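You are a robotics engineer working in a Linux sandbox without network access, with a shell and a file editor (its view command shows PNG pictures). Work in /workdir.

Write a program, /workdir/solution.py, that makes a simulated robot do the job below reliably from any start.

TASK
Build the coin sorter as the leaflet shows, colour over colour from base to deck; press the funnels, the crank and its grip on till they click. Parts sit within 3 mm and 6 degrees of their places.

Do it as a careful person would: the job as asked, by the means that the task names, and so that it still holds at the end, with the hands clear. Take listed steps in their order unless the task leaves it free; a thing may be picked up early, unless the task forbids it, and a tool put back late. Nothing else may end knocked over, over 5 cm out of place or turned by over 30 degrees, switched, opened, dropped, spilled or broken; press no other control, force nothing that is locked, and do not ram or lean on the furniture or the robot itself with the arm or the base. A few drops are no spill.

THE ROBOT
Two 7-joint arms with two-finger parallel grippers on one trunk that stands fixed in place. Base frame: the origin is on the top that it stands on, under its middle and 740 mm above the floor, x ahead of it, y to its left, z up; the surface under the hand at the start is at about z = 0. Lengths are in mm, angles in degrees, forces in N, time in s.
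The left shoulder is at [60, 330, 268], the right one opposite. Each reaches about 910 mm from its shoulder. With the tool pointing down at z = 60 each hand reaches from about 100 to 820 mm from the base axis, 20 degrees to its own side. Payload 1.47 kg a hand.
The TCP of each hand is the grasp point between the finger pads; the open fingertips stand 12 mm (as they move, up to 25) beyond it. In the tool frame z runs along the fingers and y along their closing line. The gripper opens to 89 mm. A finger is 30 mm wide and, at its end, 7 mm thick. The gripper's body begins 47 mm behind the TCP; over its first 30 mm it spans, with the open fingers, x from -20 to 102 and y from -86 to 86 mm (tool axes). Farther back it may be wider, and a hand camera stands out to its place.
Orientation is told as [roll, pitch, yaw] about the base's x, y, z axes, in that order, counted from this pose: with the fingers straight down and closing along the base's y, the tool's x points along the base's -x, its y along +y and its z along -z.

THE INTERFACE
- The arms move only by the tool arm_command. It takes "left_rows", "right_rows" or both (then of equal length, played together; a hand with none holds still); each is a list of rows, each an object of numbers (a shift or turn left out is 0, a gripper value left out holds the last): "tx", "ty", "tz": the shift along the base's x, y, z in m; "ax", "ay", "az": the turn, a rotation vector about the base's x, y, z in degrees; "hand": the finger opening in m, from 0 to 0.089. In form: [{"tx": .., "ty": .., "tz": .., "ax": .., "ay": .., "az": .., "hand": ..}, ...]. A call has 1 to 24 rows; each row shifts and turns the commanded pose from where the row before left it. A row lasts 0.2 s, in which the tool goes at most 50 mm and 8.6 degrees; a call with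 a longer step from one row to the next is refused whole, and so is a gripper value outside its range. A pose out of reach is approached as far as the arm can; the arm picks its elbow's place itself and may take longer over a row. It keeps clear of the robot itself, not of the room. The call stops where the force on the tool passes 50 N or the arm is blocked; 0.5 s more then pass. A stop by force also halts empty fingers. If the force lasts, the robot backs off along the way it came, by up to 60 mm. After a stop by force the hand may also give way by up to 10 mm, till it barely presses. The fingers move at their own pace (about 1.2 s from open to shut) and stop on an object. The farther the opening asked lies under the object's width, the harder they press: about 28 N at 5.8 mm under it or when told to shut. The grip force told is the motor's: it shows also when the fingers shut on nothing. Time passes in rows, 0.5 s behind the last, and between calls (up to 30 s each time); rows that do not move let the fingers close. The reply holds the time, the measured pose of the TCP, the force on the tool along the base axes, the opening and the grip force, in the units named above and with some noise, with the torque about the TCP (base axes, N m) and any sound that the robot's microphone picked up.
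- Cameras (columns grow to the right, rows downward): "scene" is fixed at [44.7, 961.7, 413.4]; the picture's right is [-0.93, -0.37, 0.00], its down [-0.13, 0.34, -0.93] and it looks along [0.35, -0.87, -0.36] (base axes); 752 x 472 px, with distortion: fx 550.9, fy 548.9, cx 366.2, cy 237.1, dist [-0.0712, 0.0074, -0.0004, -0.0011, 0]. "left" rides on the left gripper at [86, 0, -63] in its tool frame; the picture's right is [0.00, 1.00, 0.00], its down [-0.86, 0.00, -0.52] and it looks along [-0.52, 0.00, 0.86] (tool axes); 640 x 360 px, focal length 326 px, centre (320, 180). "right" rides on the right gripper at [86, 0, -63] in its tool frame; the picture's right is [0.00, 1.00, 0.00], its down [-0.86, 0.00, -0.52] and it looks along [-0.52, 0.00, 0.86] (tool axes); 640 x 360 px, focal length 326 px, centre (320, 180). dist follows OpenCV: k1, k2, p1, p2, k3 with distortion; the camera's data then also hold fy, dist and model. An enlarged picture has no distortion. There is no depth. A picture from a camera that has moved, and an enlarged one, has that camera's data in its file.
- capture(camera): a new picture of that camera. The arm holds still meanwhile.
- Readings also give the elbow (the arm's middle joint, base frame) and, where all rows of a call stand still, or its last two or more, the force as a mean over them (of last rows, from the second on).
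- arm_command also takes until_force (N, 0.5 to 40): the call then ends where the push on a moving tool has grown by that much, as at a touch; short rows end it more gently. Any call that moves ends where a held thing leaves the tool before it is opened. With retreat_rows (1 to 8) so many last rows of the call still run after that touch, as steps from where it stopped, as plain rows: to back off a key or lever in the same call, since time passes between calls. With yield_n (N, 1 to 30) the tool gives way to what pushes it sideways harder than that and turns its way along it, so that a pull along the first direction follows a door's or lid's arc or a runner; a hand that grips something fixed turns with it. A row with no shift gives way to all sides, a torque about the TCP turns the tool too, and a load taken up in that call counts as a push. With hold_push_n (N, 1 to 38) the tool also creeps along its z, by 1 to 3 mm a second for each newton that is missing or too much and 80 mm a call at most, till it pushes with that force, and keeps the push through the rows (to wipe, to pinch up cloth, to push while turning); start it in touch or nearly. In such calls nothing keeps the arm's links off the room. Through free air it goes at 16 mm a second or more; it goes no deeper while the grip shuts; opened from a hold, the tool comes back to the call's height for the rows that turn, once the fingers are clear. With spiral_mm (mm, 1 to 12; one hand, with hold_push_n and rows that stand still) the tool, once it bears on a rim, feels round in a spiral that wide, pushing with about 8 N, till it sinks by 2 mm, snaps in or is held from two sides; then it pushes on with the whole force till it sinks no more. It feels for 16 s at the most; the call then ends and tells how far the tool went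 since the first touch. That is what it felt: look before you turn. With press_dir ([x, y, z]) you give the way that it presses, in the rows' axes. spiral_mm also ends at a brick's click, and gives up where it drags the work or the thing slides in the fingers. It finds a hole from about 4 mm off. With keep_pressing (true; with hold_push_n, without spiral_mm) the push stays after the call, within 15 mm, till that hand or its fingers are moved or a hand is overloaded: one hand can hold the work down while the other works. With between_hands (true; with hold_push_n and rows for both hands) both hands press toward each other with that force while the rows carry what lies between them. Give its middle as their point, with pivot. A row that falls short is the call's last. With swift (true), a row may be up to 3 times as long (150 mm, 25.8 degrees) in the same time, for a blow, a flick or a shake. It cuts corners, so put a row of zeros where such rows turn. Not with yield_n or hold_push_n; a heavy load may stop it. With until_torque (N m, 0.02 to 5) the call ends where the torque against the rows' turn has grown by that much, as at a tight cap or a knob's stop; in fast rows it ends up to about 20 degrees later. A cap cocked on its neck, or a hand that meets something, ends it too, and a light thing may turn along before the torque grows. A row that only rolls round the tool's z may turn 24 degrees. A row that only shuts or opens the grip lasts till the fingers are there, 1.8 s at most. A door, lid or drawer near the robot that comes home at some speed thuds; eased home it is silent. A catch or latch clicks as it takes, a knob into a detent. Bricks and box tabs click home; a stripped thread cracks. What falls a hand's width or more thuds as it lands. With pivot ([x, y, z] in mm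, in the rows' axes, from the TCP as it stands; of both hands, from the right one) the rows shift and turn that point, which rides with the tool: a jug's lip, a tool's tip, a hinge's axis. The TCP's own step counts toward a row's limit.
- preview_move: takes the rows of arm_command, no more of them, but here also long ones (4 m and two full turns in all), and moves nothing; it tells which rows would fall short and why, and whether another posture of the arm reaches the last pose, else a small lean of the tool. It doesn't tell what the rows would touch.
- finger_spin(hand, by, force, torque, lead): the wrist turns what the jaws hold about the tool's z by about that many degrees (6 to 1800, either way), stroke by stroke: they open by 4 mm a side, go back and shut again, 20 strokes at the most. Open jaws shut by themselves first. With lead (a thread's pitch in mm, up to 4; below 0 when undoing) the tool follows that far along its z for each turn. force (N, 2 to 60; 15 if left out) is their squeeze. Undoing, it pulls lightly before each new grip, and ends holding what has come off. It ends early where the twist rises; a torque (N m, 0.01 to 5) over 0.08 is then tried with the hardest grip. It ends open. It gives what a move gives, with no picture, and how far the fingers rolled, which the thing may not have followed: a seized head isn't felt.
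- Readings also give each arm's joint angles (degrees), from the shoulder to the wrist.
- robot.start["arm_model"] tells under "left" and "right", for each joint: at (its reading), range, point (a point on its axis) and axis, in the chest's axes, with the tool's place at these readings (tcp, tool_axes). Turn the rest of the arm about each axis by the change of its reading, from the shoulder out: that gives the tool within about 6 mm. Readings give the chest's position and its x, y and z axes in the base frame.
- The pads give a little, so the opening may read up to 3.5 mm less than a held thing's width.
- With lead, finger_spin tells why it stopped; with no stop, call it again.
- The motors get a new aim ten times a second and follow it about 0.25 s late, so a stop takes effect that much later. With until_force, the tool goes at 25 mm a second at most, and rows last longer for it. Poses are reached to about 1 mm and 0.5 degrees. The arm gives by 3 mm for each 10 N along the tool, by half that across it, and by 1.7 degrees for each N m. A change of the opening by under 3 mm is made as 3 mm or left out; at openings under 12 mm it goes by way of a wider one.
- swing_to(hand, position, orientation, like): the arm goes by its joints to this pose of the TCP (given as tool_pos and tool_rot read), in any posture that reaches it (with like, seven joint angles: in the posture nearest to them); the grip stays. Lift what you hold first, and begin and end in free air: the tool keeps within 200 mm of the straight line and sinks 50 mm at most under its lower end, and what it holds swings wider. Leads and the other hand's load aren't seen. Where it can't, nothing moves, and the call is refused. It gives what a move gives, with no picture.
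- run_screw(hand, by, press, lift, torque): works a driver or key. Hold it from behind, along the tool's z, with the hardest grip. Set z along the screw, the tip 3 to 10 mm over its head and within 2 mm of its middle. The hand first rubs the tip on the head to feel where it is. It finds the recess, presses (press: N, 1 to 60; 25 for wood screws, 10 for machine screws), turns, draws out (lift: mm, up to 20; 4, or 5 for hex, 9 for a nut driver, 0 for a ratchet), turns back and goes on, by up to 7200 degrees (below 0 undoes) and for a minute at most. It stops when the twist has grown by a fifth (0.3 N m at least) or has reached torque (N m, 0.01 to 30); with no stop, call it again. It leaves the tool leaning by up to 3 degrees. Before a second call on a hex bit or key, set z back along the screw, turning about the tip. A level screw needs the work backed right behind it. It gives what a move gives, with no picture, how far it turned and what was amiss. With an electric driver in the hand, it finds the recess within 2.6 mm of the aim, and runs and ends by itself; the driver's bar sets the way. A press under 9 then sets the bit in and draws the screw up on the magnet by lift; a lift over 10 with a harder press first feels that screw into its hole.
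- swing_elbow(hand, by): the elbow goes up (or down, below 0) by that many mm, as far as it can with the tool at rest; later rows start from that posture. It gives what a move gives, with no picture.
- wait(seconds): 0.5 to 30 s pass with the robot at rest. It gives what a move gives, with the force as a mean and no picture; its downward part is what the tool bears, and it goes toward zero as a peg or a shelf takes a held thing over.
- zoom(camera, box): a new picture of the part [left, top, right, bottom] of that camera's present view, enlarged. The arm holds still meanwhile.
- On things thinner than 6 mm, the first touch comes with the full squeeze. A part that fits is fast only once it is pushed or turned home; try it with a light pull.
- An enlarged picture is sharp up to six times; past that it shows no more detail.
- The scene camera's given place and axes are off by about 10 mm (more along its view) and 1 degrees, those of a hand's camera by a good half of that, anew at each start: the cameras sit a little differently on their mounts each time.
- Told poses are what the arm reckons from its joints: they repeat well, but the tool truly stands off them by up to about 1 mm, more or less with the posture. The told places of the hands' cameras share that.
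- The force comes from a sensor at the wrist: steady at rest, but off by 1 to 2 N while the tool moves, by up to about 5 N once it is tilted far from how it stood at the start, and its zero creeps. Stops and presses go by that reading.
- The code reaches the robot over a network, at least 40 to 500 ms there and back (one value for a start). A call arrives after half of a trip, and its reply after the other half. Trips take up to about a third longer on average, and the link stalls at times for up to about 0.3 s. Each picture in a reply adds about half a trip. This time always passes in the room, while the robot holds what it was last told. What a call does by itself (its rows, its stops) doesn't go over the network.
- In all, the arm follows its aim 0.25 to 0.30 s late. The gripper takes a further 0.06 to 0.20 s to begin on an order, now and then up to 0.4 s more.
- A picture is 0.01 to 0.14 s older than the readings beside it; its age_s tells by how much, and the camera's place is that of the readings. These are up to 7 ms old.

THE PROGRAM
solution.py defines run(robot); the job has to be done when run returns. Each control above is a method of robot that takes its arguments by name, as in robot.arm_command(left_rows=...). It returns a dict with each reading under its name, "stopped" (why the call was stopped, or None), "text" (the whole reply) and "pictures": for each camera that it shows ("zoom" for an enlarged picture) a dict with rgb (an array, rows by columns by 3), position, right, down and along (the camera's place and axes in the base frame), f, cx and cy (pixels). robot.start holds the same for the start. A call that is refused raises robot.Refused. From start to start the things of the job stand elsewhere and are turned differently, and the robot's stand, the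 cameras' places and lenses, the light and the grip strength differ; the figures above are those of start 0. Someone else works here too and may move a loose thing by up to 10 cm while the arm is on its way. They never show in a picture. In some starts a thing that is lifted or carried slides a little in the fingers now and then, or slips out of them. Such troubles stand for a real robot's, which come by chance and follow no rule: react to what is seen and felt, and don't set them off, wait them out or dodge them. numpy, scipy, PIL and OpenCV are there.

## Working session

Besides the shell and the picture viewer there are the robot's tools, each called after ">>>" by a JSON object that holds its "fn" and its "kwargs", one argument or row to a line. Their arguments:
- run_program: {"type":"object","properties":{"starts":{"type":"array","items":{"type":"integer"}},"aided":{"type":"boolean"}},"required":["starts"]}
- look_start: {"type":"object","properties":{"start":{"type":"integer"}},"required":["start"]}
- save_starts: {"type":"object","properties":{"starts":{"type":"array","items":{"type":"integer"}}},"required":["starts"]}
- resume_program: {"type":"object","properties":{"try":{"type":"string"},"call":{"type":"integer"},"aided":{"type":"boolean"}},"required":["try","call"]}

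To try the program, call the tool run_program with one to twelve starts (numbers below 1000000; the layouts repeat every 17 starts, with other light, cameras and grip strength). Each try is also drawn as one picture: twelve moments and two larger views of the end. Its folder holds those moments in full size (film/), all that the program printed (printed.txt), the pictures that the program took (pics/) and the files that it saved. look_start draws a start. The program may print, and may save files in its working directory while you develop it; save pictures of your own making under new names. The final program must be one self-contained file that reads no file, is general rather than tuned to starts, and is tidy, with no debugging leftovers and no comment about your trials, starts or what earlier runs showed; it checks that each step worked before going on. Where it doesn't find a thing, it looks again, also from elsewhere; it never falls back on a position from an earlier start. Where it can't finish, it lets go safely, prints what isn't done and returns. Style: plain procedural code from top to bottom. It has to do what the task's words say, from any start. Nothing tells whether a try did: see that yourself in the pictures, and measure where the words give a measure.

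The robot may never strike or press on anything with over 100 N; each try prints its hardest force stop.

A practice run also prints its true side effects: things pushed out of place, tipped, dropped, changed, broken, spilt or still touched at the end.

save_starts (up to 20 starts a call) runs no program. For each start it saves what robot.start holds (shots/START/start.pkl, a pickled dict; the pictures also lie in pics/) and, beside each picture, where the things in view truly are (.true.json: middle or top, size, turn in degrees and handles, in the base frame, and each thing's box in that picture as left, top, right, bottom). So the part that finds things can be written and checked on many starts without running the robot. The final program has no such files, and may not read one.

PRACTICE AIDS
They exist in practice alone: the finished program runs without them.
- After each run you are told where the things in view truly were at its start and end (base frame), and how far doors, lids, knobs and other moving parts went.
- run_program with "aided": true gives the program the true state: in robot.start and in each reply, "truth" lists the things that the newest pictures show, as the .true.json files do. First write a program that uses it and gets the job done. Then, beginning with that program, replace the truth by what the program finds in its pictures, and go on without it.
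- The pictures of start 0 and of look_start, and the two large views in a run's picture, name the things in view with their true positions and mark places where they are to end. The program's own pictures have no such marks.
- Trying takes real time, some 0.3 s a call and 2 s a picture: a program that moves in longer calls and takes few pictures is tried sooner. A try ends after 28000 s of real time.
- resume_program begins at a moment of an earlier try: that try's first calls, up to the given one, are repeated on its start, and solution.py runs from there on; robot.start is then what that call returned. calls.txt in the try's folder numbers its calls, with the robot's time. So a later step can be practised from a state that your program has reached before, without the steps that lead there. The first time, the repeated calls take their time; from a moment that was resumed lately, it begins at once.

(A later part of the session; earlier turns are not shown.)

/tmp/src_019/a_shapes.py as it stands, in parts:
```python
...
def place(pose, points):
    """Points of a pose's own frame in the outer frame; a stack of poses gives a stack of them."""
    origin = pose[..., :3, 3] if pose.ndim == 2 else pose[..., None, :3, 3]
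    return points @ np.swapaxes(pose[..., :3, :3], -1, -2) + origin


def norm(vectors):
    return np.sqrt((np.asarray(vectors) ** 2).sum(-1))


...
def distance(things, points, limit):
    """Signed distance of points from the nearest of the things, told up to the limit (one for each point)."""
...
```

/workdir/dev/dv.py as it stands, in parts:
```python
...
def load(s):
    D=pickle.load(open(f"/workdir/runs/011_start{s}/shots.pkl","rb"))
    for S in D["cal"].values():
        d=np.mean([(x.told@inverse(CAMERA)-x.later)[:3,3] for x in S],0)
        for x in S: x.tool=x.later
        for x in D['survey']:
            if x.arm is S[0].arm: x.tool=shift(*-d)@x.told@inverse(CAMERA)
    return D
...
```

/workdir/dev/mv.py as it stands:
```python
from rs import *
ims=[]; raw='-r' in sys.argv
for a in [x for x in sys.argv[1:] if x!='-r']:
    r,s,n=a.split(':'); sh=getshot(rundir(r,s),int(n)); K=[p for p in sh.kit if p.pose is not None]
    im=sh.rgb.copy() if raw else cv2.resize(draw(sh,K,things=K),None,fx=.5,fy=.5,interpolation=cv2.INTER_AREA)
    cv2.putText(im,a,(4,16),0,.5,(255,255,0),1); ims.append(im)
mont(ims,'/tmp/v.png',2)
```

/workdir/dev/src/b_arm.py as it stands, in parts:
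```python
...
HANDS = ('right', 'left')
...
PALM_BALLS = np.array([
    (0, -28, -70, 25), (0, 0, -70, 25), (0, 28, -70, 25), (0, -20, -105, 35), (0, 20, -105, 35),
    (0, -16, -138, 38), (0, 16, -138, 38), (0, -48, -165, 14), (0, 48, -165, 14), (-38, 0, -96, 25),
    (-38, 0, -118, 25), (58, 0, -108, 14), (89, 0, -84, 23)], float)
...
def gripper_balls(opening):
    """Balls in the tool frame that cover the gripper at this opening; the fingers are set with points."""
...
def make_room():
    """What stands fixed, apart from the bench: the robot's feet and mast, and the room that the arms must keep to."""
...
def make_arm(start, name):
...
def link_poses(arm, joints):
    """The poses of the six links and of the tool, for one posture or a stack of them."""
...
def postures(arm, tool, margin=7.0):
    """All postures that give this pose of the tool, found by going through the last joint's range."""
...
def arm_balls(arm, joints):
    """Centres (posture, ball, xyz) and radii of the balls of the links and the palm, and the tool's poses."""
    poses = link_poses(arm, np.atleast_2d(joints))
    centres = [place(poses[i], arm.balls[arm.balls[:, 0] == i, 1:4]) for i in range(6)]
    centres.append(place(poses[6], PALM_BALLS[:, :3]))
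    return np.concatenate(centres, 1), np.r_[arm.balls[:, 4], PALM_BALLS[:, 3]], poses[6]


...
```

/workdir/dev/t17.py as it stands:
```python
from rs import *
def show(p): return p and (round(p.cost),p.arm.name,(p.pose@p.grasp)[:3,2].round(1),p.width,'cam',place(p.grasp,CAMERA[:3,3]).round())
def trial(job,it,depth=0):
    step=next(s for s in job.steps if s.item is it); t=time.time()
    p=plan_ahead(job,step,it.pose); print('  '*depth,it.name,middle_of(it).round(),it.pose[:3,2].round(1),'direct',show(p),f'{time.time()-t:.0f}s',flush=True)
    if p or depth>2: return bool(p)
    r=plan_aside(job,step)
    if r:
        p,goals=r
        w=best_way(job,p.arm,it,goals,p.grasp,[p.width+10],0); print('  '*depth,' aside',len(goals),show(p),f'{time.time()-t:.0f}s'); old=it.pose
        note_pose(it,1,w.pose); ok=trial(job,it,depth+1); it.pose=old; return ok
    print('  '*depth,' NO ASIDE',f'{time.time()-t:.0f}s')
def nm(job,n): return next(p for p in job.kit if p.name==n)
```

```bash
cd /workdir/runs; sed -n '171p' 019_start217/log.txt | cut -c1-260; grep -n -E "red funnel|stop|short" 019_start217/log.txt | sed -n '/783.5/,$p' | grep -E "plan|follow|\||!!" | cut -c1-200 | head -14; echo; grep -B7 "tube does not go in" 019_start213/log.txt | cut -c1-140; echo; sed -n '216,370p' 019_start214/log.txt | grep -E "green|push_home" | grep -v -E "find|plan_tr" | cut -c1-150 | head -20
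```

```text
 565.6 #314      | arm_command right hand out of reach, approached as far as the arm can: row 5 (row 5: the arm would meet the robot's body; short by 5.0 mm and 0.0 degrees) 
239: 783.5 #442   plan_transfer red funnel = plan right c199 tool <[  73.  -225.2   34.2] z[-54 -46 -71] a-139.6> q[144.  51. -99. 140.  34. 106. 150.]  [4s]
240: 798.9 #448   follow red funnel shot72 = True q0.84 <[  63.3 -235.4    1.5] z[  0   0 100] a40.4> 
241: 805.9 #451   follow red funnel shot73 = True q0.93 <[  63.  -236.1    0.6] z[  0   0 100] a40.4> 
242: 808.9 #453      | arm_command right hand out of reach, approached as far as the arm can: row 5 (row 5: the arm would meet the robot's body; short by 4.0 mm and 0.0 degrees) 
243: 808.9 #453  do_step red funnel !! the fingers met something on their way to the red funnel
252: 843.6 #470  locate red funnel !! no camera can be brought to look there
261: 887.5 #489   plan_transfer red funnel = plan right c205 tool <[  76.1 -230.4   34.2] z[-67 -22 -71] a-161.5> q[ 129.   60. -103.  144.   39.  112.  147.]  [5s]
262: 887.5 #489  do_step red funnel !! the right arm has no clear way
265: 897.5 #492   plan_transfer red funnel = plan right c204 tool <[  74.9 -226.5   31.7] z[-72 -48 -50] a-146.5> q[114.  48. -74. 128.  32. 108. 153.]  [5s]
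266: 913.8 #498   follow red funnel shot79 = True q0.78 <[  63.7 -235.2    1.3] z[  0   0 100] a33.5> 
267: 920.5 #501   follow red funnel shot80 = True q0.87 <[  63.  -235.7    1. ] z[  0   0 100] a33.5> 
268: 923.5 #503      | arm_command right hand out of reach, approached as far as the arm can: row 5 (row 5: the arm would meet the robot's body; short by 5.0 mm and 0.0 degrees) 
269: 923.5 #503  do_step red funnel !! the fingers met something on their way to the red funnel
281: 981.4 #528   plan_transfer red funnel = plan right c198 tool <[  62.4 -228.4   35.8] z[  1 -50 -87] a91.6> q[167. -73. -65. 150. -37. 107.  51.]  [5s]

 438.3 #226   follow green tube shot51 = True q0.84 <[479.8 132.8  12.5] z[   0 -100    0] a-90.8> 
 445.2 #229   follow green tube shot52 = True q0.79 <[479.7 132.6  12.6] z[   0 -100    0] a-90.6> 
 454.9 #236    REFUSED swing_to it found no way there; nothing moved [ 50.  12. -14. 147. -72. -54.  24.]
 456.6 #238    REFUSED swing_to it found no way there; nothing moved [ 76.  15. -40. 147. -71. -60.  27.]
 460.4 #241    REFUSED swing_to it found no way there; nothing moved [ 90.  21. -55. 146. -70. -65.  30.]
 461.8 #243    REFUSED swing_to it found no way there; nothing moved [103.  33. -70. 145. -66. -77.  36.]
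 463.5 #244   carry right = None [ 44.  22.  -6. 123.  -3.   6.  82.] 
 463.5 #244  do_step green tube !! the green tube does not go in
--
 567.0 #284   follow orange tube shot59 = True q0.81 <[107.2 -40.7  15.8] z[100   0   0] a-141.5> 
 574.0 #287   follow orange tube shot60 = True q0.86 <[107.1 -40.5  16.8] z[100   0  -2] a-174.5> 
 584.1 #294    REFUSED swing_to it found no way there; nothing moved [ 38. -10.  25. 138. -21.  89. -30.]
 585.9 #296    REFUSED swing_to it found no way there; nothing moved [ 55. -16.  14. 144. -27.  85. -36.]
 587.8 #298    REFUSED swing_to it found no way there; nothing moved [ 41. -28.  32. 153. -25.  76. -51.]
 589.6 #300    REFUSED swing_to it found no way there; nothing moved [ 62.  -9.   2. 137. -24.  91. -27.]
 591.3 #301   carry left = None [  40.    9.   14.  123.   34.   81. -141.] 
 591.3 #301  do_step orange tube !! the orange tube does not go in

 831.9 #472   push_home <[329.4 172.   98.6] z[-56 -44 -71] a-142.2> = 0.28 <[328.9 170.2  99.4] z[-55 -44 -71] a-142.2>snap 
 836.0 #475  > do_step green funnel
 836.0 #475   > set_aside green funnel
 836.0 #475    spare_places green funnel = ([ 460. -360.    0.],[ 360. -360.    0.],[ 200. -120.    0.],[ 140. -120.    0.],[ 200. -160.    0.],[ 140.
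 873.5 #480    follow green funnel shot82 = True q0.74 <[351.  -19.9  24.5] z[ 64 -69  33] a130.2> 
 878.8 #483    follow green funnel shot83 = True q0.67 <[350.7 -20.3  24. ] z[ 64 -69  33] a130.2> 
 907.0 #499    follow green funnel shot85 = True q0.48 <[ 190.  -110.4   16.6] z[ 69 -67  26] a135.3> 
 907.0 #499   set_aside green funnel = True  [83s]
 921.0 #504   follow green funnel shot86 = True q0.71 <[ 191.2 -110.6   15.5] z[ 65 -68  34] a96.5> 
 928.0 #507   follow green funnel shot87 = True q0.75 <[ 189.7 -111.1   15.2] z[ 68 -65  34] a97.5> 
 955.8 #525   push_home <[325.3  92.6 115.7] z[-57  42 -71] a143.6> = -4.14 <[324.3  93.3 111.6] z[-57  42 -71] a143.6> 
 969.4 #538   push_home <[325.2  92.6 115.5] z[-57  43 -71] a144.0> = -4.92 <[324.2  93.  110.6] z[-57  43 -70] a144.0> 
 983.1 #551   push_home <[326.5  91.6 115.6] z[-56  43 -71] a144.1> = -4.59 <[326.1  92.5 111. ] z[-56  42 -71] a143.9> 
 996.8 #564   push_home <[323.6  93.4 115.7] z[-55  43 -72] a144.4> = -4.51 <[323.2  93.8 111.2] z[-56  42 -71] a144.4> 
1010.6 #577   push_home <[325.5  93.4 115.9] z[-55  43 -72] a144.7> = -5.45 <[324.5  93.4 110.4] z[-56  43 -71] a144.7> 
1024.2 #590   push_home <[323.6  90.9 115.7] z[-55  43 -71] a145.4> = -4.98 <[323.   91.4 110.7] z[-55  43 -72] a145.1> 
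1038.0 #603   push_home <[326.6  90.1 115.7] z[-54  44 -72] a146.1> = -6.01 <[325.1  90.6 109.7] z[-54  44 -72] a146.0> 
1050.1 #614   push_home <[321.9  93.5 115.6] z[-54  44 -72] a146.1> = -4.15 <[321.7  93.9 111.4] z[-54  44 -71] a146.2> 
1051.2 #616  do_step green funnel !! the green funnel does not go in
1053.9 #618   spare_places green funnel = ([ 460. -360.    0.],[ 360. -360.    0.],[ 200. -120.    0.],[ 140. -120.    0.],[ 200. -160.    0.],[ 140. 
```

```bash
cd /workdir/dev; cat > t32.py <<'E'
from t17 import *
import re,glob
start=pickle.load(open('/workdir/shots/0/start.pkl','rb')); A={n:make_arm(start,n) for n in HANDS}; room=make_room()
def gaps(arm,q,w=58):
    c,r,t=arm_balls(arm,q); link=np.r_[arm.balls[:,0],np.full(len(PALM_BALLS),6)]; out=[]
    fb=gripper_balls(w)[len(PALM_BALLS):]; fc=place(t[0],fb[:,:3])
    for nm_,T in (('foot',room[:2]),('stand',room[2:3]),('mast',room[3:4])):
        g=distance(T,c[0],r+99)-r; g[link<2]=99; out.append(f'{nm_} {g.min():.0f}/L{link[g.argmin()]:.0f} f{(distance(T,fc,fb[:,3]+99)-fb[:,3]).min():.0f}')
    d=norm(c[0,link>=4][:,None]-c[0,link<=2][None])-r[link>=4,None]-r[link<=2]; i,j=np.unravel_index(d.argmin(),d.shape); out.append(f'self {d.min():.0f}/L{link[link>=4][i]:.0f}-L{link[j]:.0f}')
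    m=(link==3)|(link==4); d=norm(c[0,link==6][:,None]-c[0,m][None])-r[link==6,None]-r[m]; out.append(f'palm-fore {d.min():.0f}')
    return ' | '.join(out)
if __name__=='__main__':
  for f in sorted(glob.glob('/workdir/runs/01[789]_start*/log.txt')):
    last=None
    for l in open(f):
        m=re.search(r'plan_transfer (.*?) = plan (\w+) c\d+ tool <\[(.*?)\] z\[(.*?)\] a(.*?)> q\[(.*?)\]',l)
        if m: last=m
        if last and ('meet' in l or ('carry' in l and norm(np.array(last[3].split(),float)[:2]-A[last[2]].shoulder[:2])<150)):
            arm=A[last[2]]; q=np.array(last[6].split(),float); t=link_poses(arm,q)[6]; t[:3,3]=np.array(last[3].split(),float); o=postures(arm,t,0)
            if len(o): print(f[-16:-8],'MEET' if 'meet' in l else 'ok  ',last[1][:8],t[:3,3].round(),gaps(arm,o[norm(o-q).argmin()]))
            last=None
E
OMP_NUM_THREADS=1 python t32.py | cut -c1-170;  OMP_NUM_THREADS=1 python mv.py 19:214:88 19:214:89 19:214:90 19:214:95 -r
```

```text
start102 ok   orange f [ 172. -234.   39.] foot 90/L6 f62 | stand 99/L0 f99 | mast 99/L0 f99 | self 55/L4-L1 | palm-fore 66
start106 ok   orange f [ 142. -219.   36.] foot 80/L6 f42 | stand 99/L0 f99 | mast 99/L0 f99 | self 52/L4-L1 | palm-fore 62
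start102 ok   orange f [ 171. -235.   37.] foot 89/L6 f60 | stand 99/L0 f99 | mast 99/L0 f99 | self 64/L4-L1 | palm-fore 64
start109 ok   orange f [ 181. -325.   36.] foot 63/L6 f33 | stand 99/L0 f99 | mast 99/L0 f99 | self 68/L4-L1 | palm-fore 66
start115 MEET red funn [  74. -227.   35.] foot 58/L6 f10 | stand 99/L0 f99 | mast 99/L0 f99 | self 61/L4-L1 | palm-fore 59
start115 ok   red funn [  66. -221.   35.] foot 78/L6 f27 | stand 45/L5 f99 | mast 71/L6 f99 | self 72/L4-L1 | palm-fore 61
start207 MEET blue fun [185. -86.  45.] foot 99/L0 f99 | stand 72/L6 f49 | mast 99/L0 f99 | self 149/L4-L2 | palm-fore 71
start208 ok   orange f [ 141. -216.   37.] foot 83/L6 f51 | stand 99/L0 f99 | mast 99/L0 f99 | self 42/L4-L1 | palm-fore 66
start217 MEET red funn [  77. -227.   35.] foot 53/L6 f7 | stand 99/L0 f99 | mast 70/L2 f99 | self 57/L6-L0 | palm-fore 69
start217 MEET red funn [  73. -225.   34.] foot 34/L6 f11 | stand 95/L6 f99 | mast 57/L3 f99 | self 39/L6-L0 | palm-fore 70
start217 MEET red funn [  75. -226.   32.] foot 55/L6 f6 | stand 99/L0 f99 | mast 50/L2 f99 | self 60/L6-L0 | palm-fore 70
start217 ok   red funn [  62. -228.   36.] foot 45/L6 f22 | stand 49/L6 f99 | mast 66/L5 f99 | self 57/L6-L0 | palm-fore 44
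```

View /tmp/v.png

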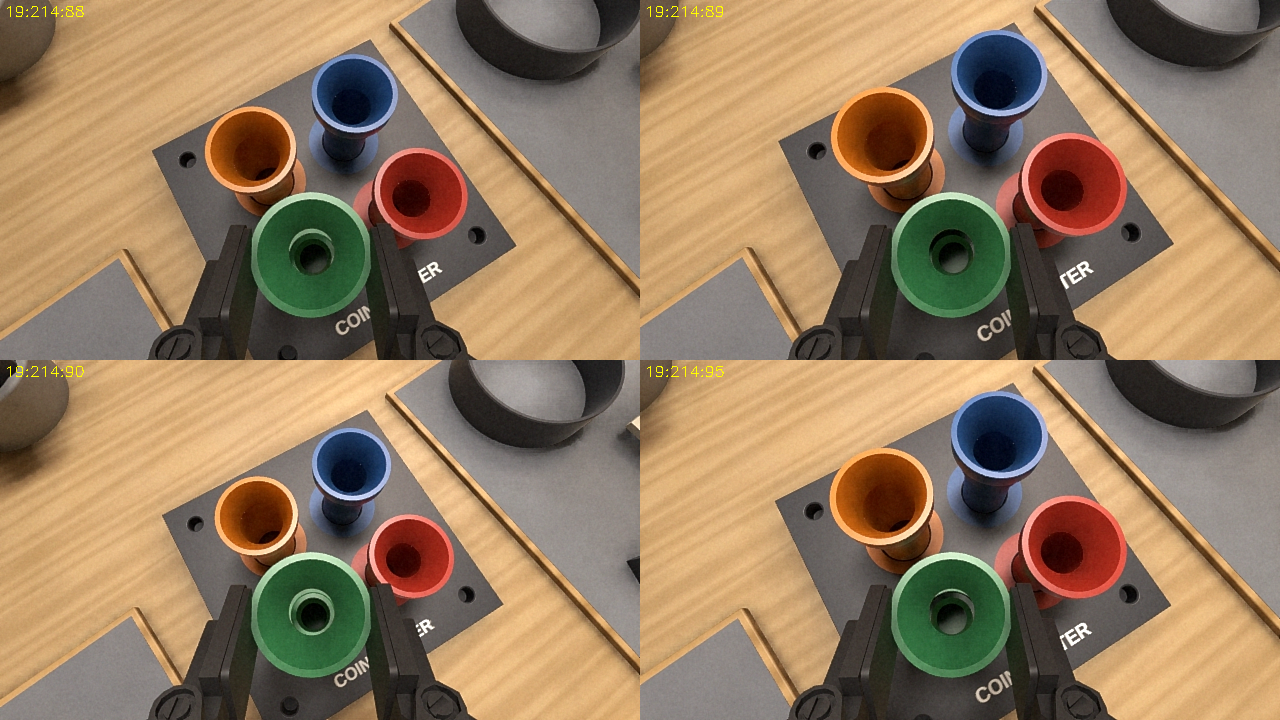

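```bash
cd /workdir/dev; wc -l src/*.py harness.py drops.py; cat build.sh; ls runs 2>/dev/null | tail -3; ls /workdir | head -30
```

```text
   301 src/a_shapes.py
   383 src/b_arm.py
    96 src/c_look.py
   175 src/d_fit.py
   236 src/e_find.py
   165 src/f_survey.py
   181 src/g_plan.py
   291 src/h_handle.py
   238 src/i_main.py
    91 harness.py
    33 drops.py
  2190 total
#!/bin/bash
# usage: build.sh [extra files]; concatenates src into ../solution.py
cd /workdir/dev
python - "$@" <<'P'
import glob,sys
parts=[open(f).read().strip('\n') for f in sorted(glob.glob('src/*.py'))+sys.argv[1:]]
open('../solution.py','w').write('\n\n\n'.join(parts)+'\n')
P
python -m py_compile ../solution.py && wc -l ../solution.py
__pycache__
dev
pics
runs
shots
solution.py
start0
```

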